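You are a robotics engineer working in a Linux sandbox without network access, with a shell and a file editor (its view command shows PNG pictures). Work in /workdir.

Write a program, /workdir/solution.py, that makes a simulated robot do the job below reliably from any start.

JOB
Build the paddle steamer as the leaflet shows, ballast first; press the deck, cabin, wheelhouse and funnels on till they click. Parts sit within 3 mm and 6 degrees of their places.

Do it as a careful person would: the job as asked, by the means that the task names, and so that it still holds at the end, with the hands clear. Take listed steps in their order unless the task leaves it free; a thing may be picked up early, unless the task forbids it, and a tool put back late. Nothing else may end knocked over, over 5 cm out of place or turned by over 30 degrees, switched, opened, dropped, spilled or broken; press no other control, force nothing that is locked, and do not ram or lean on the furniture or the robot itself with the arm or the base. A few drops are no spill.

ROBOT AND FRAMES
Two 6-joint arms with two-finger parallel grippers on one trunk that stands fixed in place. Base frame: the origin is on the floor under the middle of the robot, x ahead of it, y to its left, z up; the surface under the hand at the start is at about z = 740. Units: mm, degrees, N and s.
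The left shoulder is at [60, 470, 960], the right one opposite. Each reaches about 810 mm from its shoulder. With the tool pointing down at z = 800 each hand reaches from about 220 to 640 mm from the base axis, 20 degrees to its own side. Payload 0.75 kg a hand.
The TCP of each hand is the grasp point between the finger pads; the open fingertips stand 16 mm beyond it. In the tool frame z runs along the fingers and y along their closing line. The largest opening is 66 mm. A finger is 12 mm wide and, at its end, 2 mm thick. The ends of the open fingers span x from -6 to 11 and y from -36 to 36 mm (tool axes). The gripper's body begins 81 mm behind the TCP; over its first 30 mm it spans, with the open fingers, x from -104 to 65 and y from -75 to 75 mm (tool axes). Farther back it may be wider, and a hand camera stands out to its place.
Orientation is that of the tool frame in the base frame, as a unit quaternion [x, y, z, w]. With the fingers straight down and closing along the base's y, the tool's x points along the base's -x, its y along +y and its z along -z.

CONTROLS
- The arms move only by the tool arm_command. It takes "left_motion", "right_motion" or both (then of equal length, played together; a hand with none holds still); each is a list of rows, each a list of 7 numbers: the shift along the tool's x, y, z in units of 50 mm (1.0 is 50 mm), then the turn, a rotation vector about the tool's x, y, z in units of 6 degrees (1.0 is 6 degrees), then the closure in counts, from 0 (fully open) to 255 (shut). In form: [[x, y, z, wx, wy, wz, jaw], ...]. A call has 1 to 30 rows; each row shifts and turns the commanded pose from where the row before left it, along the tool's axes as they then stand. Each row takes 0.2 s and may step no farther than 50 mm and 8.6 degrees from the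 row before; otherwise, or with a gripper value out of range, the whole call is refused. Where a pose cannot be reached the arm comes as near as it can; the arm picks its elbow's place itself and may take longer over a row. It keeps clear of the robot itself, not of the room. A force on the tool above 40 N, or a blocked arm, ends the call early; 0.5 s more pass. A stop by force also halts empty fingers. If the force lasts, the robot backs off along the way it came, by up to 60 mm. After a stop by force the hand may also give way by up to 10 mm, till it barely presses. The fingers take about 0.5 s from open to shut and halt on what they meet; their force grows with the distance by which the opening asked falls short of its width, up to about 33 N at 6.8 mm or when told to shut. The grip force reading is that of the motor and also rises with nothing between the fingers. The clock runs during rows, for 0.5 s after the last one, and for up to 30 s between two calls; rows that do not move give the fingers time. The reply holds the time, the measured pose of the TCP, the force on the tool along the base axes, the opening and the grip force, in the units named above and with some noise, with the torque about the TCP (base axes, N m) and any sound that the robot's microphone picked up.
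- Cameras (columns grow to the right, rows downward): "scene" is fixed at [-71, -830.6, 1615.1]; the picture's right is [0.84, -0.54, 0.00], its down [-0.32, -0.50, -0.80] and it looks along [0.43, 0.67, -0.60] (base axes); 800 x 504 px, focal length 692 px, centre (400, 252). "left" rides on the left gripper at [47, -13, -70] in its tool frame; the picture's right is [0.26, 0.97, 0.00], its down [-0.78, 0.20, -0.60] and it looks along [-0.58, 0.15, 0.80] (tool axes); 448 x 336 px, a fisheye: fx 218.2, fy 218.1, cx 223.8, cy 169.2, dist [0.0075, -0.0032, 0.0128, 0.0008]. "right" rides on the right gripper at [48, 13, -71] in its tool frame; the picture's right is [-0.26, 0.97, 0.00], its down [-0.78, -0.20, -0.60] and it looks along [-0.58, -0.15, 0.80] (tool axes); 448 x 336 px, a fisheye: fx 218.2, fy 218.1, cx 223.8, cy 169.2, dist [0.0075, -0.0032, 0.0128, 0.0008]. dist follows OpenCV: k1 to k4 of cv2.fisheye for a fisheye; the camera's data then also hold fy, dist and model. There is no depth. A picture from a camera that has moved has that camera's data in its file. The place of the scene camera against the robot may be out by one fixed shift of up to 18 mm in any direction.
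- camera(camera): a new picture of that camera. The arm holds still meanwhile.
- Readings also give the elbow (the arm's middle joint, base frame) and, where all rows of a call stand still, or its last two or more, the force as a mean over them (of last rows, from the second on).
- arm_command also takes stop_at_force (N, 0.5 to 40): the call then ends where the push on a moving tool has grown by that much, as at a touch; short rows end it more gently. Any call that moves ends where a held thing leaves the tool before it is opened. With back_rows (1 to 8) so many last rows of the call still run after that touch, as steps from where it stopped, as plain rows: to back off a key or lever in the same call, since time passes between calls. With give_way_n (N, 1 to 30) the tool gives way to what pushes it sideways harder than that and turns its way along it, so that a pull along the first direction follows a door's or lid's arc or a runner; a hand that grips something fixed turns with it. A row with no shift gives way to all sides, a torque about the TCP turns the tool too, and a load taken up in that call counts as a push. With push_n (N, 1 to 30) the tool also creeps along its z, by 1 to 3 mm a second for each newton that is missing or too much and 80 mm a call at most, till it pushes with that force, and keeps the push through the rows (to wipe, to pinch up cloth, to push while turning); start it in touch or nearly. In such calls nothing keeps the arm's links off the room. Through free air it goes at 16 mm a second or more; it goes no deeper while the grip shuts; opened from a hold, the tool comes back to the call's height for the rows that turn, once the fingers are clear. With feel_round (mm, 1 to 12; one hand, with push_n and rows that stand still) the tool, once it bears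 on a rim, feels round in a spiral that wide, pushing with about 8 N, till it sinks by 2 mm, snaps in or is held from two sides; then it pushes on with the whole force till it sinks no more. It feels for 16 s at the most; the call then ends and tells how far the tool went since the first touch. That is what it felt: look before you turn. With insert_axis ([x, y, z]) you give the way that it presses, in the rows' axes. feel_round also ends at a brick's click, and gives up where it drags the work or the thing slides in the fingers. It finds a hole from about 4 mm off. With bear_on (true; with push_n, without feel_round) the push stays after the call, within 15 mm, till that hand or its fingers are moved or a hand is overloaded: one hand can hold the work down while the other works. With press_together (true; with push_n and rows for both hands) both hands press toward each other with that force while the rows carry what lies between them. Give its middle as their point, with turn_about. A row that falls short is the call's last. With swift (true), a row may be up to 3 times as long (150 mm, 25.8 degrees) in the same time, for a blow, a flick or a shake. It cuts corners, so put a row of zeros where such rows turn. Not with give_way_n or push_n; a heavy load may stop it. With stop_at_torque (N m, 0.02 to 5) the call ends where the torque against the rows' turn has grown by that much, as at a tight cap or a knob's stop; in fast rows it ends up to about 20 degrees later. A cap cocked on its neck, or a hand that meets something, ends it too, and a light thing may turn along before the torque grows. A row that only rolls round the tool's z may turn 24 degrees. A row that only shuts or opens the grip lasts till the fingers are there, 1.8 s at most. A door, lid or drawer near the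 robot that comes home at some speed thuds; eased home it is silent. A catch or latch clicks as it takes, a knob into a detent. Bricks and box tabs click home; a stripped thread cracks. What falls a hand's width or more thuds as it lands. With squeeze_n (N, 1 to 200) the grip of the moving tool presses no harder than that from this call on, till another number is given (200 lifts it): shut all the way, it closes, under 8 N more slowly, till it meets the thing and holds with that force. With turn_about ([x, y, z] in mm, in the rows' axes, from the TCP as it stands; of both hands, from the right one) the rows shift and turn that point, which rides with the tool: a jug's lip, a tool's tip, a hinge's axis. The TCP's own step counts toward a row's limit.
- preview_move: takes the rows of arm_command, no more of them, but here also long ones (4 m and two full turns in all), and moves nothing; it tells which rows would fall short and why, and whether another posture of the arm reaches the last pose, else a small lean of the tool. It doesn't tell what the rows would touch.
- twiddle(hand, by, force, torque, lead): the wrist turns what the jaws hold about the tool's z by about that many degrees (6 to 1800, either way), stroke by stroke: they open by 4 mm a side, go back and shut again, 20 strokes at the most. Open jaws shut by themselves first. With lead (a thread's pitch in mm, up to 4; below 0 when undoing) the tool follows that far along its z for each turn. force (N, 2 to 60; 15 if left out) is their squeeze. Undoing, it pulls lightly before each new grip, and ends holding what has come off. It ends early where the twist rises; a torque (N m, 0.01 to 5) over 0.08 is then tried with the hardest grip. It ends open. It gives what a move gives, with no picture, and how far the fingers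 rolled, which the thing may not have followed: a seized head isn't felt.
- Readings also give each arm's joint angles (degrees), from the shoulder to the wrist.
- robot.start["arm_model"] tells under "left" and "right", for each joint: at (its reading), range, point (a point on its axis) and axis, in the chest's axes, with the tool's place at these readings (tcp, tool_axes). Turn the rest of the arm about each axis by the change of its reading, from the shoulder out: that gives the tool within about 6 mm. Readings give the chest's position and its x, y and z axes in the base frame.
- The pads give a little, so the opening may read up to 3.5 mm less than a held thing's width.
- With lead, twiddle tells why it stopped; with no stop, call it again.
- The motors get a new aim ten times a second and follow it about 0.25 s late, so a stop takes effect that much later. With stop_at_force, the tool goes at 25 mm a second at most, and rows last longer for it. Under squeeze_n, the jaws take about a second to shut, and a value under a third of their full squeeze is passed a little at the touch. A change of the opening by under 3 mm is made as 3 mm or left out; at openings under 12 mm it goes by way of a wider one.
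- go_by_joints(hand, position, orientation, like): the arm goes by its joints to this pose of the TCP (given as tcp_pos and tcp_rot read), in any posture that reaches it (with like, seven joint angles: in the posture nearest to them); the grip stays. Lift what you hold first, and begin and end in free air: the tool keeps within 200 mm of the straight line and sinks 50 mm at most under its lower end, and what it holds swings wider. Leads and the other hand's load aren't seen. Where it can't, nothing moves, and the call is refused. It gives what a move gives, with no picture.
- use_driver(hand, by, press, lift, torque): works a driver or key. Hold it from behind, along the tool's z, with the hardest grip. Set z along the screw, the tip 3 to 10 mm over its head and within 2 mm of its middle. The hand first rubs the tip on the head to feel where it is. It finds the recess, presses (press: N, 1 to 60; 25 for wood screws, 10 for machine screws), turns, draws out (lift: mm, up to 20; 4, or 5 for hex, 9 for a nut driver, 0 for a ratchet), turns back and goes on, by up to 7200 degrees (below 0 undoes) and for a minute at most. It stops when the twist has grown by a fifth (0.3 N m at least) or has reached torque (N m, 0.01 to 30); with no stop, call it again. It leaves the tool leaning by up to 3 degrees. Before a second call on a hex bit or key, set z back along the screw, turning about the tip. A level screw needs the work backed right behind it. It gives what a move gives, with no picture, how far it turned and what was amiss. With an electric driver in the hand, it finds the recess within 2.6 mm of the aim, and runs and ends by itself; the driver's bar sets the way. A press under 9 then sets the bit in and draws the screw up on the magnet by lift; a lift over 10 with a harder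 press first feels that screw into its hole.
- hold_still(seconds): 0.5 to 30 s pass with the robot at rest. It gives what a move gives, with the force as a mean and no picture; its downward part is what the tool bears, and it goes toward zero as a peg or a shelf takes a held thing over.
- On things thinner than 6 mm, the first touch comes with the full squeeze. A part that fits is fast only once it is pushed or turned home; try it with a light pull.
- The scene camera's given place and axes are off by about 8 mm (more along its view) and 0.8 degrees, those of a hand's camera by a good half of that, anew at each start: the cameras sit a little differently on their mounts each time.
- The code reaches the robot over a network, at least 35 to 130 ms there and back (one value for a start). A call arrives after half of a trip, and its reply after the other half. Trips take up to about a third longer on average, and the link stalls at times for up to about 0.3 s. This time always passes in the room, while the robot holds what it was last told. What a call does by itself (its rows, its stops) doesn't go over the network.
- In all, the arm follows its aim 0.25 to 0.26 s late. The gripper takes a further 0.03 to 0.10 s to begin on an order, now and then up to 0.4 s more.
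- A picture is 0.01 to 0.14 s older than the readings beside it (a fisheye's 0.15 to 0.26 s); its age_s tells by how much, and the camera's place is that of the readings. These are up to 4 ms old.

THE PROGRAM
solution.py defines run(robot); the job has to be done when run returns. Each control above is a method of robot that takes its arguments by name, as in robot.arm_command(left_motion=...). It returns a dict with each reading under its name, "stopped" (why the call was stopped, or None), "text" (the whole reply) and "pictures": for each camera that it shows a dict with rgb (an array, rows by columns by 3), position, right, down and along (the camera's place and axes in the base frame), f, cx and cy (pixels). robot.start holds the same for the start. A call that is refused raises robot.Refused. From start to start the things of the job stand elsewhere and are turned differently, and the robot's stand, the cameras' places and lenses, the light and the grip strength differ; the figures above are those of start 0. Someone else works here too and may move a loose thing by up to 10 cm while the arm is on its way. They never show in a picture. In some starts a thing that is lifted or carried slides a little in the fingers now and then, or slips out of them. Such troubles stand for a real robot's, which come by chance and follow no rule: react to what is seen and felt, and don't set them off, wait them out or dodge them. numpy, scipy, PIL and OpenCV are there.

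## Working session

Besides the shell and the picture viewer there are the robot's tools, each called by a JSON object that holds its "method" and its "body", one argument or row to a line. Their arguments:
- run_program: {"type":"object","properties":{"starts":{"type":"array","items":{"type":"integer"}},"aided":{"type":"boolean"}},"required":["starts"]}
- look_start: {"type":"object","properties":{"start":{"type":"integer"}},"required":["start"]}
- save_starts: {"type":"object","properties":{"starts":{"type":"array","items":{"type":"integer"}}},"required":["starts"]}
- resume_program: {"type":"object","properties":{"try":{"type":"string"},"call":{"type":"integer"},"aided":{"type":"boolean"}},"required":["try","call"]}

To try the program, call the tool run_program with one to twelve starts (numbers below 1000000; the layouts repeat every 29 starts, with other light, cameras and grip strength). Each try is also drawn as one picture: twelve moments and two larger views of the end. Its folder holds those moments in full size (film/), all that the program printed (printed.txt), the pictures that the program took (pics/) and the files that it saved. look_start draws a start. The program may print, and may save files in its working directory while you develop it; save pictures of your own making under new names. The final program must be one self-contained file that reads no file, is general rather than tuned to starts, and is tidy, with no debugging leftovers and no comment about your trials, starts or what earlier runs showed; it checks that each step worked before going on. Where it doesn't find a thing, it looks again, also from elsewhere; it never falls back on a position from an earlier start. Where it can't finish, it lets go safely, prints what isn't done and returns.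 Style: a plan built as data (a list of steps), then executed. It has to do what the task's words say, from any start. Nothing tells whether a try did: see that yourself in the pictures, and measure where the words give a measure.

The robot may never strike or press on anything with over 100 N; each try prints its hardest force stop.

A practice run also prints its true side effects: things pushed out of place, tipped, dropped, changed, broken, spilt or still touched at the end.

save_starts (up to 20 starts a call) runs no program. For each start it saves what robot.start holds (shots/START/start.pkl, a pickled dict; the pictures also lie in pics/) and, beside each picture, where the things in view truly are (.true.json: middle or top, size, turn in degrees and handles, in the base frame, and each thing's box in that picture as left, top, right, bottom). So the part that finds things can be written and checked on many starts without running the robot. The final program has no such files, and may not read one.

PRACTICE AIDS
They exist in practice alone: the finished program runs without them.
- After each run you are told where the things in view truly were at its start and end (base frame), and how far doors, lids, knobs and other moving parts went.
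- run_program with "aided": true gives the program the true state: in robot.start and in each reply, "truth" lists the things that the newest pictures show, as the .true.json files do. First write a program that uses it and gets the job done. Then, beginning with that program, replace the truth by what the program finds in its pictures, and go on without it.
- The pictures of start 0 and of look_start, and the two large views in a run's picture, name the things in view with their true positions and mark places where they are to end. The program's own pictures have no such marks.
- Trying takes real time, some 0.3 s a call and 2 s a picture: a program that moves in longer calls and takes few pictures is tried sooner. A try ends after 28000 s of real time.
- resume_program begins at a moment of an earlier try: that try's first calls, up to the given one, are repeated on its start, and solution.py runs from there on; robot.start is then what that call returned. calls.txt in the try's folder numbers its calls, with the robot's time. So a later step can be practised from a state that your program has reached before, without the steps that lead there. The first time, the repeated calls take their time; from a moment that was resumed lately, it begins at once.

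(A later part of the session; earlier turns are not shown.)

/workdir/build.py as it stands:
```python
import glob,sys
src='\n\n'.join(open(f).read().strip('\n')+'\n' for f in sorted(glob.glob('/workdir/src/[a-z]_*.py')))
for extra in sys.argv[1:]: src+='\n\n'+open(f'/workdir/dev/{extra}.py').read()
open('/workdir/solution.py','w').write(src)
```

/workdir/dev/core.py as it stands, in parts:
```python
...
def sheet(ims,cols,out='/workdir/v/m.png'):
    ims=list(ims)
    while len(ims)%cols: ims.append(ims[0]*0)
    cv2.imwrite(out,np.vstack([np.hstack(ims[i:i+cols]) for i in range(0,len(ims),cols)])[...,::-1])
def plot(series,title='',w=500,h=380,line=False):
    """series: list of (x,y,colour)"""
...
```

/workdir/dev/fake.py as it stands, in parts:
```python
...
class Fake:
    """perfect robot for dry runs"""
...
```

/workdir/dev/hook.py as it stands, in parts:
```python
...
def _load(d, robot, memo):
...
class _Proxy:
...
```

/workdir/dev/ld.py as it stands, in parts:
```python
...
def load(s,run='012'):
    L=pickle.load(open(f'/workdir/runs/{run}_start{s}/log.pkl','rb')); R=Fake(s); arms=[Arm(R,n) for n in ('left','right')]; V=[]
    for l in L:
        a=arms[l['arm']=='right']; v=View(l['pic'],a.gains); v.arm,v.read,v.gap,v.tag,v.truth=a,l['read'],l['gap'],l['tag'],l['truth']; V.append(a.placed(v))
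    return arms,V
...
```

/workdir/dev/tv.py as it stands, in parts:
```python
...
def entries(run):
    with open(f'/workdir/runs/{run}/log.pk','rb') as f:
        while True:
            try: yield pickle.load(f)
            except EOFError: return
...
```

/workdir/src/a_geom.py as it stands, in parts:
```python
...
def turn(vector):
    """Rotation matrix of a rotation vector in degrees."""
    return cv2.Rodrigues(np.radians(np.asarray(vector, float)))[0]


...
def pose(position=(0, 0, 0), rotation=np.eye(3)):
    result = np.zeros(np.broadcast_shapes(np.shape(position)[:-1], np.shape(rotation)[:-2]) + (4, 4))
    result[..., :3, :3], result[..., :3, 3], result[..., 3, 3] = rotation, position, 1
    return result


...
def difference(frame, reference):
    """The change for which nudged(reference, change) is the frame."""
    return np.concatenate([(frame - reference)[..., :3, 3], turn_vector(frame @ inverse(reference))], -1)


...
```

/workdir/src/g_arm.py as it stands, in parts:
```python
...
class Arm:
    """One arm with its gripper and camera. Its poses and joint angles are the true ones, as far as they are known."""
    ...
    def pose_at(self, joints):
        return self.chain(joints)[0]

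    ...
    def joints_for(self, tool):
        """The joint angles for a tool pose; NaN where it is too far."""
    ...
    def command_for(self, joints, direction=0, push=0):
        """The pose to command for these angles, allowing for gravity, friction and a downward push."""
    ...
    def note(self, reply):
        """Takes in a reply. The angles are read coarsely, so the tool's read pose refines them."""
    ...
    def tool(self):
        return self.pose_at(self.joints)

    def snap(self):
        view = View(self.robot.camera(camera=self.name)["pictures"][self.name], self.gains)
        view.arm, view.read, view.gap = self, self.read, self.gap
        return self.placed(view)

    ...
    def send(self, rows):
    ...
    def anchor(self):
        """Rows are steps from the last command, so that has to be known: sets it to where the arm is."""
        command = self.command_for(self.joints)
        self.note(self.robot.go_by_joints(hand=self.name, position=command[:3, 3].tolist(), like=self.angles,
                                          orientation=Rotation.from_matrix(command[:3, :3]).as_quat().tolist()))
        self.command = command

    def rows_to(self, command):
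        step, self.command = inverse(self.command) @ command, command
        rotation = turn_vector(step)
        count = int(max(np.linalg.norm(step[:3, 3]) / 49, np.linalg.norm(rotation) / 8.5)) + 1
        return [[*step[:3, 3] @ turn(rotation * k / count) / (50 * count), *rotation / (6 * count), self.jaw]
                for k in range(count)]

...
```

View /workdir/runs/014_start19/film.png

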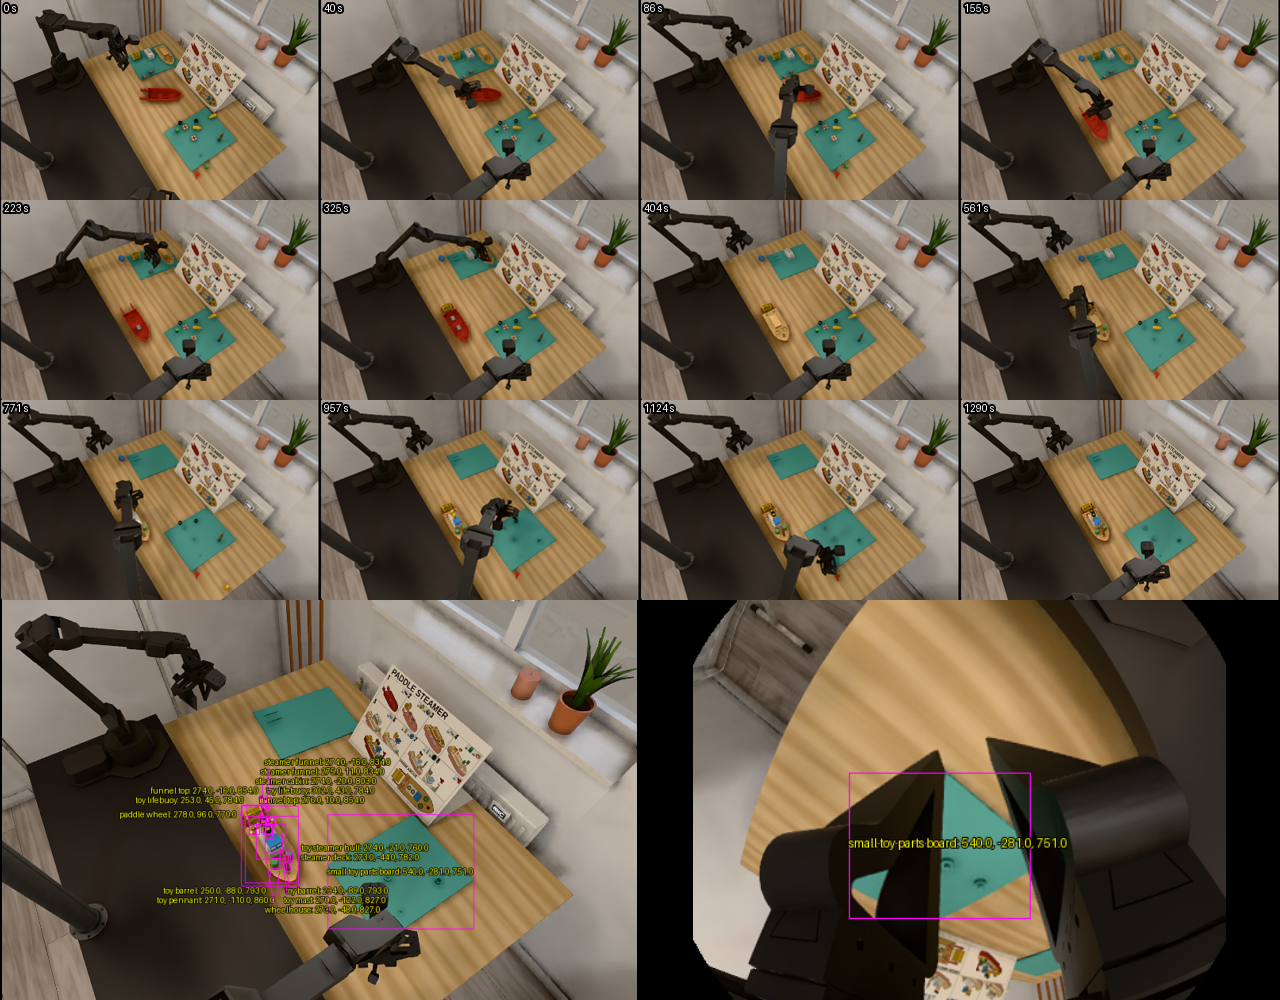

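```bash
cd /workdir; sed -n '/== deck/,$p' runs/014_start19/trace.txt | grep -v " boat \| held " | cut -c1-150 | head -150
```

```text
140 302s == deck cpu[37.20]
145 315s find deck score[1.59]
147 325s last deck score[1.11] moved[0.0 -1.0 0.0 -0.5 -0.1 0.1] cost[5.42] tilt[37.63]
150 330s grip deck gap[15.80] width[16.20] miss[-0.1 -0.3 1.2 -0.0 0.2 0.3] shut[-0.2 -0.3 -0.7 0.1 0.2 0.0]
154 340s put deck tilt[36.83] at[380.0 300.0 750.0]
156 343s down  miss[1.8 0.1 0.4 -0.5 -0.4 -0.2]
158 346s == deck cpu[44.21]
162 355s find deck score[1.19]
164 363s last deck score[1.04] moved[1.7 -0.5 0.9 0.1 -1.2 0.1] cost[0.04] tilt[2.79]
167 367s grip deck gap[38.20] width[38.30] miss[-0.1 0.5 0.0 0.0 0.8 0.0] shut[0.5 -0.2 -0.0 0.1 0.2 0.0]
171 377s aim deck off[-2.5 -3.9 28.8 -0.3 0.2 -0.5]
175 381s aim deck off[1.8 0.2 10.1 0.4 0.5 0.5]
177 384s over  off[-0.1 0.4 10.8]
178 386s in  off[0.6 -1.0 2.4] want[2]
179 388s seat  off[0.7 -1.5 2.4]
180 389s press  force[12] off[0.5 -1.4 2.4] click[False]
181 391s press  force[22] off[0.5 -1.3 2.4] click[False]
182 393s press  force[32] off[0.5 -1.2 2.5] click[False]
185 396s check deck score[1.15] off[-0.0 0.0 -0.0 0.2 -0.0 -0.1]
185 396s == port barrel cpu[50.69]
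191 413s find barrel score[1.20 1.11]
193 417s last barrel score[1.18] moved[0.1 0.4 0.0 0.0 0.1 0.0] cost[0.36] tilt[0.03]
195 420s grip barrel gap[18.40] width[20.20] miss[-0.7 -0.0 -0.7 0.0 -0.0 -0.1] shut[0.5 -0.1 -0.1 0.0 0.2 0.0]
198 428s aim port barrel off[-0.4 -0.1 29.0 -0.5 5.0 -0.4]
203 434s aim port barrel off[0.2 -0.2 11.3 0.4 0.7 0.3]
203 434s over  off[0.2 -0.2 11.3]
204 437s in  off[-0.1 -0.6 2.5] want[1.60]
205 438s seat  off[-0.3 -0.7 0.6]
208 441s check port barrel score[1.24] off[-0.2 0.1 0.0 0.4 0.5 0.0]
208 441s == starboard barrel cpu[53.11]
212 451s find barrel score[1.18]
214 457s last barrel score[1.09] moved[0.5 -0.1 -0.0 0.0 0.0 -0.6] cost[0.36] tilt[0.03]
217 461s grip barrel gap[18.40] width[20.20] miss[0.5 0.2 -1.9 -0.2 0.3 0.0] shut[-0.5 -1.0 -0.0 0.3 -0.2 -0.1]
220 469s aim starboard barrel off[-0.9 -1.0 28.2 0.3 4.4 0.2]
225 475s aim starboard barrel off[-0.2 -1.0 12.7 0.0 0.7 0.3]
228 480s over  off[0.3 0.3 12.9]
229 482s in  off[-0.3 0.1 3.1] want[1.60]
230 483s seat  off[0.0 0.7 0.6]
233 486s check starboard barrel score[1.22] off[-0.4 0.3 0.3 0.9 1.5 0.0]
233 486s == port lifebuoy cpu[55.26]
237 495s find lifebuoy score[1.46 1.40]
239 499s last lifebuoy score[1.43] moved[-0.4 -0.9 0.1 -0.1 0.0 -0.3] cost[1.99] tilt[0.03]
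242 503s grip lifebuoy gap[28.80] width[30] miss[-0.3 -0.7 -1.5 0.0 -0.0 0.1] shut[0.3 0.4 -0.1 -0.1 0.1 0.0]
245 509s aim port lifebuoy off[-3.1 3.4 40.8 0.2 0.8 0.4]
250 515s aim port lifebuoy off[-0.1 -0.1 22.2 0.3 0.8 -0.3]
250 515s over  off[-0.1 -0.1 22.2]
251 517s in  off[1.9 0.4 11.8] want[11.20]
252 519s seat  off[1.8 1.2 1.5]
255 523s check port lifebuoy score[1.22] off[1.6 0.9 0.2 -1.0 1.0 0.0]
255 523s == starboard lifebuoy cpu[56.90]
259 532s find lifebuoy score[1.47]
261 538s last lifebuoy score[1.40] moved[-0.0 0.2 -0.1 -0.1 0.1 0.0] cost[2.19] tilt[0.02]
264 542s grip lifebuoy gap[28.10] width[30] miss[-1.1 0.4 -1.2 0.1 -0.1 0.1] shut[0.1 0.1 -0.1 -0.1 0.1 0.0]
268 553s aim starboard lifebuoy off[-0.5 -2.5 41.7 0.4 -0.7 -0.6]
273 559s aim starboard lifebuoy off[0.3 1.3 23.1 -0.8 0.1 0.2]
276 563s over  off[0.4 -0.2 21.9]
277 565s in  off[-0.0 1.1 9.8] want[11.20]
278 567s seat  off[0.5 1.4 2.7]
281 570s check starboard lifebuoy score[1.15] off[0.2 1.2 0.4 0.9 1.1 0.0]
281 570s == cabin cpu[58.40]
286 584s find cabin score[1.67]
288 590s last cabin score[1.65] moved[0.2 0.5 -0.8 0.2 0.2 -0.1] cost[1.10] tilt[0.44]
291 595s grip cabin gap[44.60] width[45.50] miss[-0.2 4.6 -4.8 -0.1 0.6 0.5] shut[-0.1 -0.7 -0.0 0.2 0.1 -0.0]
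294 603s aim cabin off[-3.3 -0.0 34.5 -0.2 0.4 0.2]
299 609s aim cabin off[-0.7 0.6 17.7 0.6 -0.1 -0.8]
302 613s over  off[-0.8 1.4 18.2]
303 615s in  off[-1.1 -0.2 9.2] want[11]
304 616s seat  off[-0.2 -1.1 2.0]
305 618s press  force[12] off[-0.1 -1.1 2.1] click[False]
306 620s press  force[22] off[-0.2 -1.0 2.1] click[False]
307 622s press  force[32] off[-0.2 -0.5 2.1] click[False]
310 625s check cabin score[1.66] off[-0.1 0.2 0.4 -0.1 0.1 -0.1]
310 625s == aft funnel cpu[61.03]
315 640s find funnel score[1.58 1.57]
317 647s last funnel score[1.55] moved[-0.2 -0.0 -0.7 -0.0 -0.1 0.1] cost[7.73] tilt[0.02]
320 652s grip funnel gap[18.70] width[20] miss[1.0 0.3 -0.1 -0.3 0.1 0.1] shut[-0.2 0.5 -0.2 -0.2 -0.1 0.0]
323 659s put funnel tilt[2.83] at[491.5 -540.1 750.0]
325 662s down  miss[-1.7 -0.3 -0.9 -0.2 0.3 -0.0]
327 665s == aft funnel cpu[63.16]
331 672s find funnel score[1.57 1.44]
333 679s last funnel score[1.39] moved[-0.6 -1.3 -0.7 -0.2 0.1 -0.1] cost[5.10] tilt[37.48]
336 684s grip funnel gap[18.70] width[20] miss[0.1 -0.6 -2.2 -0.2 0.1 0.3] shut[-0.1 -0.2 -0.1 0.1 0.0 -0.1]
340 693s put funnel tilt[52.83] at[480.0 -560.0 740.0]
342 697s down  miss[-1.1 -0.7 -0.2 -0.1 0.0 -0.3]
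344 700s == aft funnel cpu[65.14]
349 713s find funnel score[1.58 1.44]
351 721s last funnel score[1.44] moved[-0.8 -0.6 -0.6 -0.0 0.2 -0.2] cost[5.56] tilt[37.46]
353 724s grip funnel gap[18.70] width[20] miss[-0.7 0.3 1.2 -0.2 -0.1 0.1] shut[0.4 0.2 0.0 -0.0 0.1 -0.1]
356 732s put funnel tilt[51.70] at[300.0 -320.0 740.0]
358 735s down  miss[1.3 -0.8 -0.3 -0.5 0.1 -0.3]
360 738s == aft funnel cpu[67.06]
364 748s find funnel score[1.46 1.44]
366 752s last funnel score[1.40] moved[-0.8 -0.9 -0.1 -0.1 0.2 0.6] cost[0.32] tilt[0.19]
369 757s grip funnel gap[18.70] width[20] miss[1.5 -0.3 -1.2 0.2 0.5 0.1] shut[-0.5 0.1 -0.0 0.0 -0.1 -0.1]
372 763s aim aft funnel off[-3.1 4.6 37.7 0.7 0.1 -0.2]
377 769s aim aft funnel off[1.8 -0.6 22.5 -0.9 0.4 -0.5]
380 773s over  off[-1.3 -2.3 14.7]
381 775s in  off[1.1 0.9 7.9] want[9.80]
382 777s   !  ['heard: snap'] 
382 777s seat  off[0.6 1.0 1.6]
383 778s press  force[12] off[0.4 0.6 1.8] click[False]
384 780s press  force[22] off[0.5 0.5 1.8] click[False]
385 782s press  force[32] off[-0.0 0.1 1.9] click[False]
388 785s check aft funnel score[1.09] off[0.4 0.0 0.1 -0.0 0.4 0.0]
388 785s == fore funnel cpu[69.47]
393 797s find funnel score[1.46]
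396 807s last funnel score[1.41] moved[-0.6 0.2 -0.4 0.3 0.1 -1.8] cost[0.31] tilt[0.07]
399 811s grip funnel gap[18.70] width[20] miss[-1.0 1.2 -1.2 -0.5 0.0 -0.1] shut[1.4 -0.0 -0.1 0.0 0.3 -0.1]
403 825s aim fore funnel off[-0.7 2.2 35.8 -0.9 0.5 0.6]
408 832s aim fore funnel off[-0.5 -0.2 17.3 0.5 -0.0 -0.0]
409 833s over  off[-0.4 -0.1 17.4]
410 835s in  off[-0.2 0.4 10.3] want[9.80]
411 837s seat  off[0.6 1.4 1.8]
412 838s press  force[12] off[0.4 1.6 1.9] click[False]
413 840s   !  ['heard: snap'] 
413 840s press  force[22] off[-0.0 0.8 0.8] click[False]
414 842s press  force[32] off[-0.2 1.0 0.8] click[False]
417 845s check fore funnel score[1.16] off[-0.1 0.0 0.0 0.4 0.1 -0.0]
417 845s == wheelhouse cpu[72.19]
423 862s find wheelhouse score[1.42]
425 865s last wheelhouse score[1.34] moved[0.7 0.6 -1.4 -0.1 -0.1 -0.1] cost[0.32] tilt[0.09]
428 869s grip wheelhouse gap[35.30] width[37] miss[-1.3 -0.7 -1.2 -1.0 0.6 0.6] shut[-0.4 0.0 -0.1 -0.1 -0.1 -0.1]
432 880s aim wheelhouse off[-5.8 -2.9 31.4 1.5 -0.3 -0.7]
436 884s aim wheelhouse off[0.5 -0.3 11.9 -0.3 -0.2 -0.4]
439 889s over  off[-0.3 -2.0 12.2]
440 890s in  off[-0.1 -0.1 2.6] want[4.30]
441 892s seat  off[0.3 -1.5 2.6]
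442 894s press  force[12] off[0.4 -2.0 2.8] click[False]
443 896s press  force[22] off[0.2 -1.7 2.8] click[False]
444 897s press  force[32] off[-0.3 -1.7 3.9] click[False]
447 900s check wheelhouse score[1.35] off[-0.7 -0.3 1.6 -0.7 0.5 0.3]
447 900s == mast cpu[74.42]
453 918s find mast score[1.10]
455 924s last mast score[1.09] moved[-0.4 -0.6 -0.1 0.1 0.1 0.1] cost[0.02] tilt[0.08]
458 929s grip mast gap[11.20] width[12] miss[0.4 0.4 -0.2 0.0 0.6 -0.1] shut[-0.6 0.3 1.0 -0.1 -0.0 -0.1]
461 935s aim mast off[-2.0 3.1 36.7 0.4 1.2 0.1]
466 941s aim mast off[1.1 0.4 18.7 -0.4 -1.1 -0.1]
469 946s over  off[0.1 0.7 18.6]
470 948s in  off[-1.8 -0.6 10.5] want[11]
471 950s seat  off[-1.5 -0.4 1.4]
474 954s check mast score[1.48] off[1.6 0.0 0.1 0.6 -1.2 0.0]
474 954s == aft funnel top cpu[76.36]
478 963s find funnel top score[1.56 1.27]
480 967s last funnel top score[1.16] moved[-0.0 -0.6 -0.8 0.0 -0.1 -3.3] cost[1.44] tilt[7.55]
483 972s grip funnel top gap[20.20] width[22] miss[0.6 0.2 -0.1 -0.3 1.0 0.2] shut[-2.0 1.1 2.1 -0.2 -0.2 -0.1]
486 979s parent funnel q[0.38] moved[0.1 0.1 0.0 -0.2 0.3 0.0]
486 979s aim aft funnel top off[-6.2 3.1 29.5 5.3 0.1 0.3]
490 984s parent funnel q[0.14] moved[-0.1 0.2 0.0 -0.0 0.0 0.0]
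490 984s aim aft funnel top off[0.4 -1.4 12.0 -4.6 -0.7 -0.2]
493 988s over  off[0.5 1.2 14.7]
```

```bash
cd /workdir; grep -h "  ! " runs/014_start*/trace.txt | cut -c1-150; grep -A12 "aim deck" runs/014_start{8,14}/trace.txt -h | grep "seat\|press\|check\| ! " | cut -c1-150; cd dev; cat > calls.py <<'EOF'
from tv import *
run=sys.argv[1]; a,b=map(int,sys.argv[2].split('-'))
for e in entries(run):
    if e[0]=='call' and a<=e[1]<=b:
        r=e[4]
        if 't' in sys.argv[3:]: print(e[1],e[2],r['text'][:900]); continue
        if e[2]=='camera': continue
        h=e[3].get('hand') or [k for k in e[3] if k.endswith('_motion')][0].split('_')[0]
        print(e[1],e[2],h,len(e[3].get(h+'_motion',[])),r[h+'_tcp_pos'],'F',r[h+'_force'],'T',r[h+'_torque'],'gap',r[h+'_finger_gap'],r[h+'_finger_force'],r['stopped'])
EOF
python calls.py 014_start19 177-183; python calls.py 014_start19 413-413 t;  python calls.py 014_start19 410-414
```

```text
382 777s   !  ['heard: snap'] 
413 840s   !  ['heard: snap'] 
606 1189s   ! stopped in row 6 (right hand): the held thing left the tool; the commanded pose is now the measured one [] 
186 430s seat  off[-0.4 -0.9 1.9]
187 432s press  force[12] off[-0.4 -0.8 2.0] click[False]
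188 434s press  force[22] off[-0.1 -1.5 2.6] click[False]
189 436s press  force[32] off[0.5 -2.1 1.8] click[False]
192 439s check deck score[0.98] off[0.0 0.0 0.0 -0.1 -0.1 -0.0]
178 421s seat  off[0.6 -1.9 0.7]
179 423s press  force[12] off[0.6 -2.0 0.8] click[False]
180 424s press  force[22] off[0.8 -2.3 0.6] click[False]
181 426s press  force[32] off[1.0 -2.9 0.6] click[False]
184 429s check deck score[1.07] off[-0.0 -0.1 -0.1 0.5 -0.1 -0.2]
177 arm_command left 4 [273.2, -22.9, 807.6] F [-2.0, 2.7, -0.3] T [0.0, 0.04, -0.03] gap 38.2 32.9 None
178 arm_command left 6 [273.7, -24.0, 799.0] F [1.0, -1.6, 0.8] T [0.14, 0.19, -0.05] gap 38.2 32.6 None
179 arm_command left 5 [273.8, -24.4, 798.9] F [0.6, -1.0, 4.3] T [0.27, 0.41, -0.01] gap 38.2 33.0 None
180 arm_command left 6 [273.6, -24.4, 799.0] F [-1.9, 2.0, -0.1] T [-0.2, -0.03, 0.08] gap 38.2 32.8 None
181 arm_command left 6 [273.7, -24.4, 799.0] F [-0.7, 1.0, -0.2] T [-0.17, -0.05, 0.05] gap 38.2 33.6 None
182 arm_command left 6 [273.7, -24.3, 799.1] F [-1.0, 3.0, -0.2] T [-0.07, 0.0, 0.03] gap 38.2 32.5 None
183 arm_command left 2 [273.8, -24.9, 801.3] F [-0.6, 3.7, 0.2] T [-0.06, 0.0, -0.02] gap 46.1 0.1 None
413 arm_command time: 840.3
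left_tcp_pos: [299.5, 443.0, 948.8]
left_tcp_rot: [0.489, 0.872, -0.02, 0.003]
left_force: [0.0, 0.1, -0.1]
left_torque: [-0.01, 0.0, 0.03]
left_finger_gap: 53.6
left_finger_force: 0.0
left_joint angles: [4.6, -17.5, 0.0, 130.2, 2.4, 68.0, -54.9]
left_elbow: [27.0, 473.1, 1264.1]
right_tcp_pos: [278.3, -27.5, 851.2]
right_tcp_rot: [0.712, 0.702, -0.018, 0.008]
right_force: [0.2, -0.2, 1.5]
right_torque: [0.17, 0.04, 0.01]
right_finger_gap: 18.4
right_finger_force: 33.0
right_joint angles: [63.8, 36.1, 0.0, 76.8, -0.1, 69.3, 154.6]
right_elbow: [159.0, -268.0, 1167.1]
right joints allow a turn about the tool's z of: [20.0, -330.0]
chest position: [0.2, 0.1, 960.1]
chest axes: [[1.0, 0.0, 0.0], [0.0, 1.0, 0.0], [0.0, 0.0, 1.0]]
heard: snap
410 arm_command right 6 [278.1, -27.9, 860.7] F [-0.2, -0.3, -0.5] T [0.03, 0.01, 0.02] gap 18.4 32.8 None
411 arm_command right 7 [278.8, -27.0, 852.1] F [-0.8, -1.0, 4.1] T [-0.08, 0.06, 0.02] gap 18.4 32.8 None
412 arm_command right 6 [278.6, -26.9, 852.2] F [0.8, -0.8, 3.2] T [0.0, -0.06, -0.01] gap 18.4 33.0 None
413 arm_command right 6 [278.3, -27.5, 851.2] F [0.2, -0.2, 1.5] T [0.17, 0.04, 0.01] gap 18.4 33.0 None
414 arm_command right 6 [278.2, -27.3, 851.2] F [1.0, 1.1, 1.8] T [0.07, -0.04, 0.01] gap 18.4 33.0 None
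```

```bash
cd /workdir; cat > dev/t_press.py <<'EOF'
def run(robot):
    global _R
    _R = _Proxy(robot)
    b = _load(_pk.load(open('/workdir/runs/014_start19/cp158.pk', 'rb'))[0], _R, {}); a = b.arms[0]
    a.note(robot.start); a.jaw = 255; a.command = None; a.anchor(); q = a.joints
    for f in (0, 10, 20, 25, 30, 35, 40, 45, 50, 55, 60, 70):
        a.sounds = ''
        try: a.send(a.rows_to(a.command_for(q, 0, f)) + [[0] * 6 + [255]] * 3)
        except Mishap as m: print(m); print(_R.last['left_force'], 'snap' in a.sounds); break
        print(f, a.tool[:3, 3], _R.last['left_force'], _R.last['left_torque'], 'snap' in a.sounds, a.command[:3, 3] - a.command_for(q)[:3, 3])
        if 'snap' in a.sounds: break
    a.snap()
EOF
python build.py hook t_press
```

```text
(no output)
```

{"method": "resume_program", "body": {
  "try": "014_start19",
  "call": 179,
  "aided": true
}}

```text
start 19: the program ran to its end; ended at 399 s after 10 calls; force stops 0; side effects: ps deck is still touched; picture: runs/015_start19/film.png
truly, at the start (base frame, mm): toy steamer hull middle [506.0, 73.0, 760.0], turned -33.0 degrees; ballast block middle [559.0, 278.0, 758.0], turned -176.0 degrees; ballast block middle [496.0, 262.0, 758.0], turned -74.0 degrees; paddle wheel middle [540.0, 458.0, 774.0], turned -96.0 degrees; funnel top middle [580.0, -195.0, 755.0], turned -90.0 degrees; toy lifebuoy middle [500.0, -195.0, 760.0], turned -90.0 degrees; toy barrel middle [447.0, -188.0, 762.0], turned 111.0 degrees; funnel top middle [493.0, -155.0, 755.0], turned -92.0 degrees; toy lifebuoy middle [500.0, -275.0, 760.0], turned -90.0 degrees; toy barrel middle [460.0, -433.0, 754.0], turned -38.0 degrees; toy mast middle [610.0, -360.0, 796.0], turned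 -90.0 degrees; toy pennant middle [390.0, -441.0, 744.0], turned 42.0 degrees; steamer deck middle [737.0, 364.0, 761.0], turned -96.0 degrees; steamer cabin middle [638.0, 432.0, 770.0], turned -96.0 degrees; wheelhouse middle [447.0, 509.0, 755.0], turned -152.0 degrees; steamer funnel middle [680.0, -224.0, 758.0], turned -171.0 degrees
truly, at the end (base frame, mm): toy steamer hull middle [274.0, -21.0, 760.0], turned -92.0 degrees; paddle wheel middle [277.0, 96.0, 770.0], turned 88.0 degrees; funnel top middle [580.0, -195.0, 755.0], turned -90.0 degrees; toy lifebuoy middle [500.0, -195.0, 760.0], turned -90.0 degrees; toy barrel middle [447.0, -188.0, 762.0], turned 111.0 degrees; funnel top middle [493.0, -155.0, 755.0], turned -92.0 degrees; toy lifebuoy middle [500.0, -275.0, 760.0], turned -90.0 degrees; toy barrel middle [460.0, -433.0, 754.0], turned -38.0 degrees; toy mast middle [610.0, -360.0, 796.0], turned -90.0 degrees; toy pennant middle [390.0, -441.0, 744.0], turned 42.0 degrees; steamer deck middle [273.0, -45.0, 781.0], turned -92.0 degrees; steamer cabin middle [638.0, 432.0, 770.0], turned -96.0 degrees; wheelhouse middle [447.0, 509.0, 755.0], turned -152.0 degrees; steamer funnel middle [680.0, -224.0, 758.0], turned -171.0 degrees; steamer funnel middle [556.0, -234.0, 758.0], turned -93.0 degrees; small toy parts board middle [540.0, -280.0, 751.0], turned -90.0 degrees
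0 [279.1  -24.16 799.09] [0.5, -0.4, -1.1] [-0.07, -0.01, -0.03] False [0. 0. 0.]
10 [279.1  -24.28 798.78] [0.7, 0.0, 2.3] [-0.06, 0.12, -0.01] False [ -2.03   4.51 -11.16]
20 [279.09 -24.15 798.59] [1.9, -2.9, 12.0] [0.02, 0.22, -0.02] False [ -4.16   9.23 -22.17]
25 [279.21 -24.09 798.47] [-0.7, 1.5, 14.6] [-0.39, -0.09, -0.03] False [ -5.26  11.66 -27.62]
30 [279.19 -23.95 798.38] [1.4, 0.7, 18.4] [-0.06, -0.07, 0.0] False [ -6.38  14.16 -33.03]
35 [279.3  -23.98 798.28] [0.2, 0.5, 21.2] [0.01, -0.04, -0.02] False [ -7.52  16.7  -38.41]
40 [279.31 -23.99 798.17] [-0.8, 2.3, 23.8] [0.03, -0.03, -0.05] False [ -8.69  19.3  -43.74]
45 [279.58 -24.37 797.17] [-0.4, 0.4, 27.4] [-0.15, 0.13, -0.01] True [ -9.88  21.94 -49.04]
```

```bash
cd /workdir; sed -n '/== port lifebuoy/,$p' runs/014_start8/trace.txt | cut -c1-170 | head -48; echo; sed -n '/== port lifebuoy/,$p' runs/014_start14/trace.txt | cut -c1-170 | head -20
```

```text
240 531s == port lifebuoy cpu[50.71]
244 541s find lifebuoy score[1.38 1.37]
246 548s last lifebuoy score[1.34] moved[-0.1 1.1 -0.2 0.1 -0.1 -0.3] cost[2.07] tilt[0.02]
249 553s grip lifebuoy gap[28.20] width[30] miss[0.1 -0.8 -4.4 0.2 -0.2 -0.1] shut[0.1 0.1 -0.0 -0.0 0.0 0.0]
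253 565s boat deck q[0.45] length[991.84] moved[1.4 -3.1 0.6 -0.6 0.3 -0.1] z[2.09]
253 565s held lifebuoy q[0.45 0.47] firm[0.1 0.2 0.7 -0.1 0.2 -0.0] loose[-0.2 0.0 1.6 -0.2 -1.3 -0.1]
253 565s aim port lifebuoy off[-3.1 1.8 40.2 0.5 -0.3 0.1]
257 570s boat deck q[0.46] length[1012.89] moved[0.2 0.1 -0.3 -0.1 0.1 0.2] z[1.76]
257 570s held lifebuoy q[0.47 0.50] firm[0.0 0.1 0.5 0.1 -0.4 -0.0] loose[-0.4 -0.1 1.7 0.4 -3.4 0.1]
257 570s aim port lifebuoy off[-0.3 -0.4 21.2 -0.6 0.4 -0.2]
257 570s over  off[-0.3 -0.4 21.2]
258 572s in  off[-1.3 -2.9 7.4] want[11.20]
259 574s seat  off[-0.5 -0.6 3.7]
262 577s boat deck q[0.41] length[1239.04] moved[-0.7 -2.0 0.3 -0.0 -0.2 -0.2] z[2.03]
262 577s check port lifebuoy score[1.18] off[0.0 0.4 0.5 -1.1 1.6 -0.1]
262 577s == starboard lifebuoy cpu[53.92]
266 586s find lifebuoy score[1.38]
268 592s last lifebuoy score[1.44] moved[-0.4 0.3 -0.2 -0.0 0.2 -0.2] cost[2.42] tilt[0.02]
271 597s grip lifebuoy gap[0.00] width[30] miss[0.4 -0.2 -5.1 0.1 0.4 -0.2] shut[1.0 4.4 -5.3 -0.6 0.6 0.1]
273 600s MISHAP the fingers missed the lifebuoy 
273 600s == starboard lifebuoy cpu[54.72]
277 608s find lifebuoy score[1.40]
279 612s last lifebuoy score[1.39] moved[0.0 0.5 0.1 -0.2 0.0 0.1] cost[2.42] tilt[0.03]
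282 617s grip lifebuoy gap[28.20] width[30] miss[0.3 -0.4 -3.4 -0.3 0.2 -0.0] shut[-0.5 -2.0 1.1 0.4 -0.2 -0.1]
285 624s boat deck q[0.44] length[937.74] moved[0.3 2.6 -0.3 0.4 0.2 -0.0] z[1.71]
285 624s held lifebuoy q[0.39 0.45] firm[-0.8 -0.0 0.0 -0.0 -0.4 -0.0] loose[-1.6 -0.3 1.6 0.2 -4.7 -0.2]
285 624s aim starboard lifebuoy off[-2.1 -4.4 38.8 -5.4 -0.1 0.7]
290 630s boat deck q[0.45] length[1058.17] moved[-0.6 -0.2 0.3 -0.2 0.1 -0.0] z[2.01]
290 630s held lifebuoy q[0.47 0.47] firm[-0.1 0.0 0.0 -0.1 0.5 0.0] loose[-0.0 0.1 -0.3 -0.5 2.3 0.1]
290 630s aim starboard lifebuoy off[0.4 0.7 24.8 1.2 -0.2 -0.1]
293 635s over  off[0.4 0.9 24.2]
294 637s in  off[-0.8 -0.1 18.4] want[11.20]
299 643s boat deck q[0.44] length[1023.84] moved[0.3 -0.1 0.2 -0.0 -0.1 0.0] z[2.20]
299 643s held lifebuoy q[0.48 0.48] firm[-0.1 0.0 0.1 -0.1 0.6 -0.0] loose[-0.1 0.1 -0.2 -0.5 2.4 -0.1]
299 643s aim starboard lifebuoy off[-0.6 0.1 20.0 0.6 0.2 -0.1]
302 647s over  off[-0.1 0.5 22.6]
303 649s in  off[0.8 -1.3 16.7] want[11.20]
308 655s boat deck q[0.45] length[1036.10] moved[0.1 -0.0 -0.1 -0.0 0.1 0.0] z[2.13]
308 655s held lifebuoy q[0.46 0.46] firm[-0.1 0.0 0.1 -0.1 0.5 -0.0] loose[-0.1 0.1 -0.2 -0.3 2.2 0.0]
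308 655s aim starboard lifebuoy off[0.7 1.3 25.0 0.1 -0.4 0.1]
310 658s over  off[-0.1 -0.2 20.9]
311 660s in  off[0.3 0.7 16.9] want[11.20]
316 666s boat deck q[0.46] length[1042.99] moved[-0.3 -0.1 -0.2 -0.0 -0.0 -0.0] z[1.97]
316 666s held lifebuoy q[0.43 0.44] firm[-0.1 0.0 0.1 -0.1 0.3 -0.0] loose[-0.0 0.1 -0.4 -0.6 2.4 -0.0]
316 666s aim starboard lifebuoy off[0.9 1.4 26.1 0.4 -0.3 0.0]
319 671s over  off[0.2 1.2 23.7]
320 673s in  off[-1.3 -2.8 15.0] want[11.20]
320 673s MISHAP the starboard lifebuoy does not go on 

370 741s == port lifebuoy cpu[58.66]
374 750s find lifebuoy score[1.37 1.37]
376 754s last lifebuoy score[1.44] moved[-0.0 0.0 0.5 0.0 -0.1 0.0] cost[2.70] tilt[7.45]
379 758s grip lifebuoy gap[28.70] width[30] miss[-2.3 -1.5 -4.0 -0.2 0.3 0.5] shut[-0.8 -0.3 -0.0 0.1 -0.2 -0.0]
383 768s boat deck q[0.31] length[1167.06] moved[0.5 -2.7 0.6 -0.8 0.0 -0.0] z[2.84]
383 768s held lifebuoy q[0.47 0.49] firm[-0.5 0.1 0.2 0.0 -0.1 0.0] loose[-0.8 -0.0 1.2 0.8 -4.4 0.1]
383 768s aim port lifebuoy off[3.0 2.5 36.7 0.5 0.3 -0.3]
388 774s boat deck q[0.34] length[1098.71] moved[0.4 1.2 0.1 0.2 -0.2 -0.0] z[2.91]
388 774s held lifebuoy q[0.50 0.51] firm[-0.5 0.1 0.2 0.1 -0.1 0.0] loose[-0.8 0.0 1.0 0.9 -3.4 0.0]
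388 774s aim port lifebuoy off[1.6 2.5 26.9 -0.6 1.6 0.2]
391 778s over  off[1.4 3.6 26.7]
392 780s in  off[6.3 5.9 18.0] want[11.20]
397 786s boat deck q[0.34] length[1156.90] moved[-0.1 -1.3 0.0 -0.1 0.0 -0.0] z[2.93]
397 786s held lifebuoy q[0.49 0.50] firm[-0.4 0.1 0.2 0.0 -0.1 0.0] loose[-0.8 0.1 1.0 0.6 -2.9 0.2]
397 786s aim port lifebuoy off[3.8 6.5 23.9 0.5 0.8 -0.1]
400 790s over  off[3.7 3.3 24.8]
401 793s in  off[4.5 6.5 17.9] want[11.20]
406 798s boat deck q[0.37] length[1131.45] moved[-0.1 -0.1 -0.4 0.1 -0.1 -0.0] z[2.51]
406 798s held lifebuoy q[0.50 0.52] firm[-0.5 0.1 0.1 0.1 -0.3 0.0] loose[-0.8 -0.0 0.8 0.9 -5.8 0.1]
406 798s aim port lifebuoy off[2.3 3.9 28.0 -1.0 0.9 0.1]
```

```bash
cd /workdir/dev; export OMP_NUM_THREADS=1 OPENBLAS_NUM_THREADS=1; cat > jd.py <<'EOF'
from tv import *
def moves(run):
    R=Fake(0); A={h:Arm(R,h) for h in ('left','right')}; cmd={}; out=[]; last=None
    for e in entries(run):
        if e[0]=='trace':
            if out and out[-1]['n']==e[1]: out[-1]['tag']+=e[2]+' '
            continue
        _,n,name,k,r=e
        if name=='go_by_joints':
            h=k['hand']; cmd[h]=pose(k['position'],Rotation.from_quat(k['orientation']).as_matrix()); A[h].note(r)
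        elif name=='arm_command':
            h=[x for x in k if x.endswith('_motion')][0].split('_')[0]; a=A[h]; q0=a.read; P=[cmd[h]]
            for row in k[h+'_motion']: row=np.array(row); P.append(P[-1]@pose(row[:3]*50,turn(row[3:6]*6)))
            cmd[h]=P[-1]; a.note(r)
            out.append(dict(run=run,n=n,arm=h,q0=q0,q1=a.read,cmd=a.joints_for(np.array(P)),tag='',gap=a.gap,F=r[h+'_force'],ff=r[h+'_finger_force'],t=r['time']))
    return out
if __name__=='__main__':
    M=[m for run in sys.argv[1:] for m in moves(run)]; pickle.dump(M,open('moves.pkl','wb')); print(len(M))
EOF
python jd.py 014_start8 014_start14 014_start2 014_start19; cat > j1.py <<'EOF'
from tv import *
M=pickle.load(open('moves.pkl','rb')); R=Fake(0); A={h:Arm(R,h) for h in ('left','right')}
def sag(a,q): return q-a.joints_for(a.command_for(q))
rows=[]
for m in M:
    c=m['cmd']
    if len(c)<4 or len(c)==31 or np.isnan(c).any() or any(t in m['tag'] for t in ('in ','seat','press','down','grip')): continue
    a=A[m['arm']]; s=sag(a,m['q1']); tgt=c[-1]+s; d=c[-2]-c[-1]
    if np.isnan(s).any() or abs(d).max()<0.02: continue
    rows.append((m,tgt,m['q1']-tgt,np.sign(d)*(abs(d)>0.02),tgt-m['q0'],s))
pickle.dump(rows,open('rows.pkl','wb'))
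for run in sorted({m['run'] for m in M}):
  for h in A:
    S=[r for r in rows if r[0]['run']==run and r[0]['arm']==h]
    E,D,MV=(np.array([r[i] for r in S]) for i in (2,3,4)); o=f'{run[4:]:8}{h:6}{len(S):4}'
    for j in range(6):
        k=(D[:,j]!=0)&(abs(MV[:,j])>1); b=np.linalg.lstsq(np.c_[np.ones(k.sum()),D[k,j]],E[k,j],rcond=None)[0]
        o+=f' | {b[0]:+.2f} {b[1]:+.2f} ±{(E[k,j]-b[0]-b[1]*D[k,j]).std():.2f}'
    print(o)
ims=[]
E,D,MV,Q=(np.array([r[i] for r in rows]) for i in (2,3,4,1))
for j in range(3):
    k=D[:,j]>0; l=D[:,j]<0; x=np.sign(MV[:,j])*np.log10(1+abs(MV[:,j])*10)
    ims.append(plot([(x[k],E[k,j].clip(-1,1),(255,0,0)),(x[l],E[l,j].clip(-1,1),(0,0,255))],f'j{j} err vs move'))
for j in range(3):
    big=abs(MV[:,j])>1; k=(D[:,j]>0)&big; l=(D[:,j]<0)&big
    ims.append(plot([(Q[k,1],E[k,j].clip(-1,1),(255,0,0)),(Q[l,1],E[l,j].clip(-1,1),(0,0,255))],f'j{j} err vs shoulder angle'))
sheet(ims,3)
EOF
python j1.py
```

```text
1402
start14 left    76 | -0.04 +0.10 ±0.17 | +0.22 -0.09 ±0.27 | -0.22 +0.12 ±0.36 | -0.06 -0.04 ±0.14 | +0.15 -0.01 ±0.29 | +0.04 +0.09 ±0.20
start14 right  261 | -0.01 -0.09 ±0.21 | +0.58 -0.25 ±0.45 | -0.90 -0.68 ±0.78 | +0.05 -0.05 ±0.17 | +0.64 +0.03 ±0.46 | +0.07 +0.02 ±0.18
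start19 left   114 | -0.16 +0.07 ±0.15 | +0.33 -0.06 ±0.29 | -0.30 +0.02 ±0.54 | +0.02 +0.02 ±0.22 | +0.17 +0.02 ±0.34 | +0.08 -0.09 ±0.22
start19 right  238 | +0.05 +0.01 ±0.18 | -0.08 -0.03 ±0.25 | +0.02 +0.03 ±0.43 | -0.10 -0.05 ±0.19 | +0.13 -0.04 ±0.31 | +0.10 -0.04 ±0.24
start2  left   117 | +0.01 +0.11 ±0.15 | -0.17 -0.01 ±0.28 | +0.19 -0.01 ±0.41 | -0.06 +0.01 ±0.20 | -0.09 -0.09 ±0.31 | +0.24 -0.00 ±0.20
start2  right   23 | +0.13 -0.03 ±0.24 | -0.03 -0.10 ±0.26 | +0.10 +0.05 ±0.48 | -0.02 +0.04 ±0.16 | +0.12 +0.11 ±0.35 | +0.08 +0.02 ±0.31
start8  left    78 | -0.03 +0.06 ±0.17 | +0.10 -0.06 ±0.25 | -0.07 +0.14 ±0.37 | -0.11 -0.04 ±0.20 | -0.06 -0.00 ±0.32 | +0.11 -0.03 ±0.24
start8  right  179 | -0.07 +0.11 ±0.17 | -0.28 -0.13 ±0.32 | +0.10 -0.07 ±0.36 | +0.14 -0.03 ±0.11 | +0.19 -0.03 ±0.34 | -0.07 -0.04 ±0.20
```

View /workdir/v/m.png

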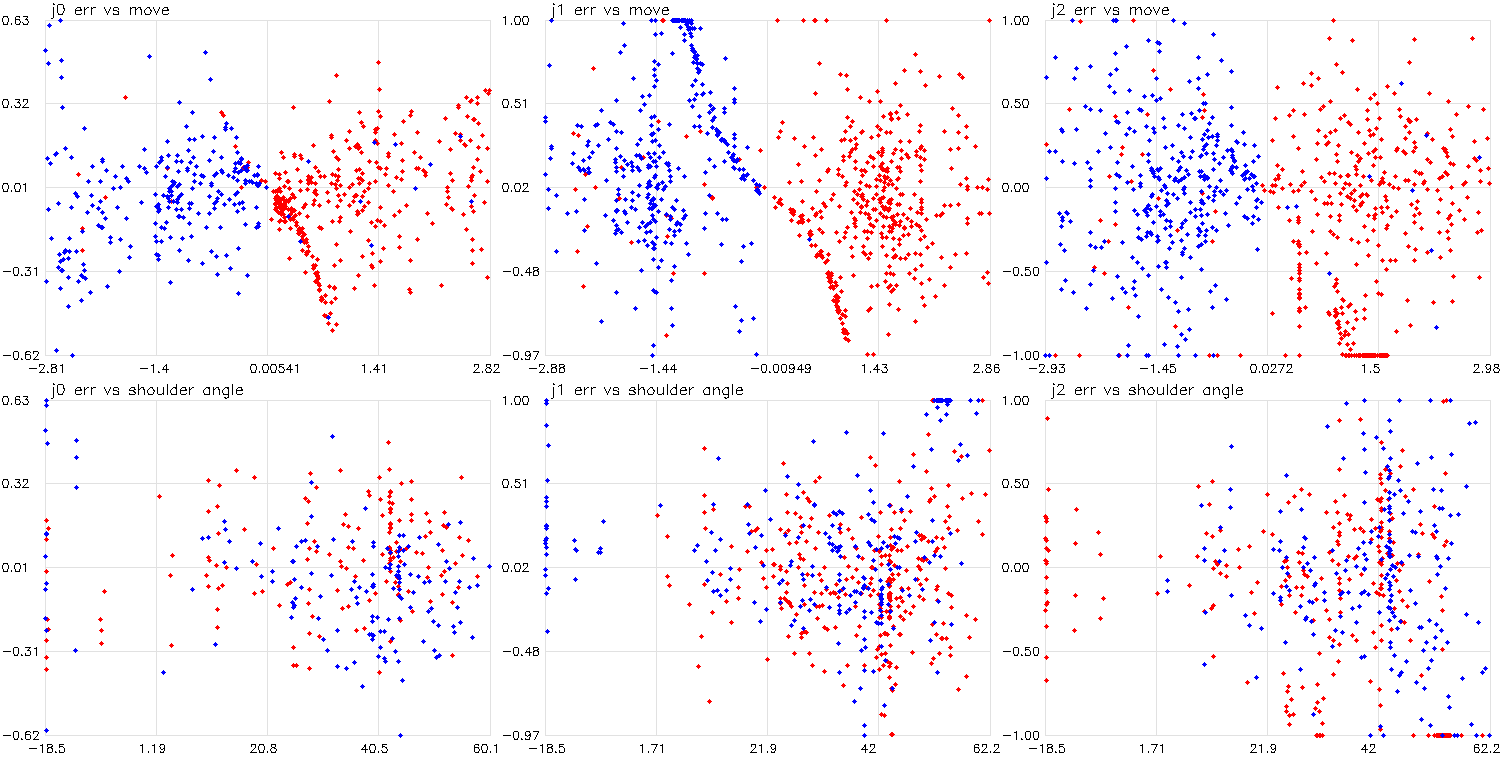

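```bash
cd /workdir/dev; export OMP_NUM_THREADS=1 OPENBLAS_NUM_THREADS=1; cat > j2.py <<'EOF'
from tv import *
rows=pickle.load(open('rows.pkl','rb')); R=Fake(0); A={h:Arm(R,h) for h in ('left','right')}; ims=[]
for run,h in (('014_start14','right'),('014_start8','right'),('014_start19','right'),('014_start19','left')):
    S=[r for r in rows if r[0]['run']==run and r[0]['arm']==h and abs(r[4][:3]).max()>1]; a=A[h]
    E=np.array([difference(a.pose_at(r[0]['q1']),a.pose_at(r[1])) for r in S]); n=np.array([r[0]['n'] for r in S])
    ims.append(plot([(n,E[:,i].clip(-6,6),c) for i,c in enumerate(((255,0,0),(0,160,0),(0,0,255)))],f'{run} {h} xyz err'))
    print(run,h,E.mean(0),E.std(0))
    D=[]
    for e in entries(run):
        if e[0]=='call' and e[2]=='arm_command':
            r=e[4]; co=np.delete(r[h+'_joint angles'],2)*[-a.side,1,1,-a.side,1,-a.side]
            D.append(np.r_[e[1],difference(pose(r[h+'_tcp_pos'],Rotation.from_quat(r[h+'_tcp_rot']).as_matrix()),a.pose_at(co))])
    D=np.array(D); print('   fk',D[:,1:].mean(0),D[:,1:].std(0))
    ims.append(plot([(D[:,0],D[:,1+i],c) for i,c in enumerate(((255,0,0),(0,160,0),(0,0,255)))],'read - fk'))
sheet(ims,4)
EOF
python j2.py
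```

```text
014_start14 right [ 2.35  2.23  0.69  0.15 -0.04 -0.15] [1.91 1.8  2.48 0.27 0.23 0.19]
   fk [-0.13  0.02 -0.12 -0.01  0.03 -0.01] [0.28 0.25 0.38 0.06 0.07 0.09]
014_start8 right [-0.3  -0.59  2.16  0.04  0.05 -0.01] [1.27 1.17 2.79 0.2  0.17 0.17]
   fk [ 0.04 -0.11 -0.09 -0.02 -0.03 -0.05] [0.28 0.23 0.34 0.06 0.08 0.06]
014_start19 right [-0.67 -0.22  0.36 -0.15  0.08  0.01] [1.22 1.06 1.36 0.18 0.16 0.21]
   fk [-0.09 -0.   -0.09  0.02  0.   -0.05] [0.24 0.22 0.29 0.06 0.06 0.06]
014_start19 left [ 0.05 -0.58 -1.18  0.07  0.15 -0.21] [1.73 1.14 1.66 0.18 0.22 0.23]
   fk [-0.   -0.02 -0.14 -0.01 -0.05  0.04] [0.19 0.19 0.29 0.05 0.06 0.06]
```

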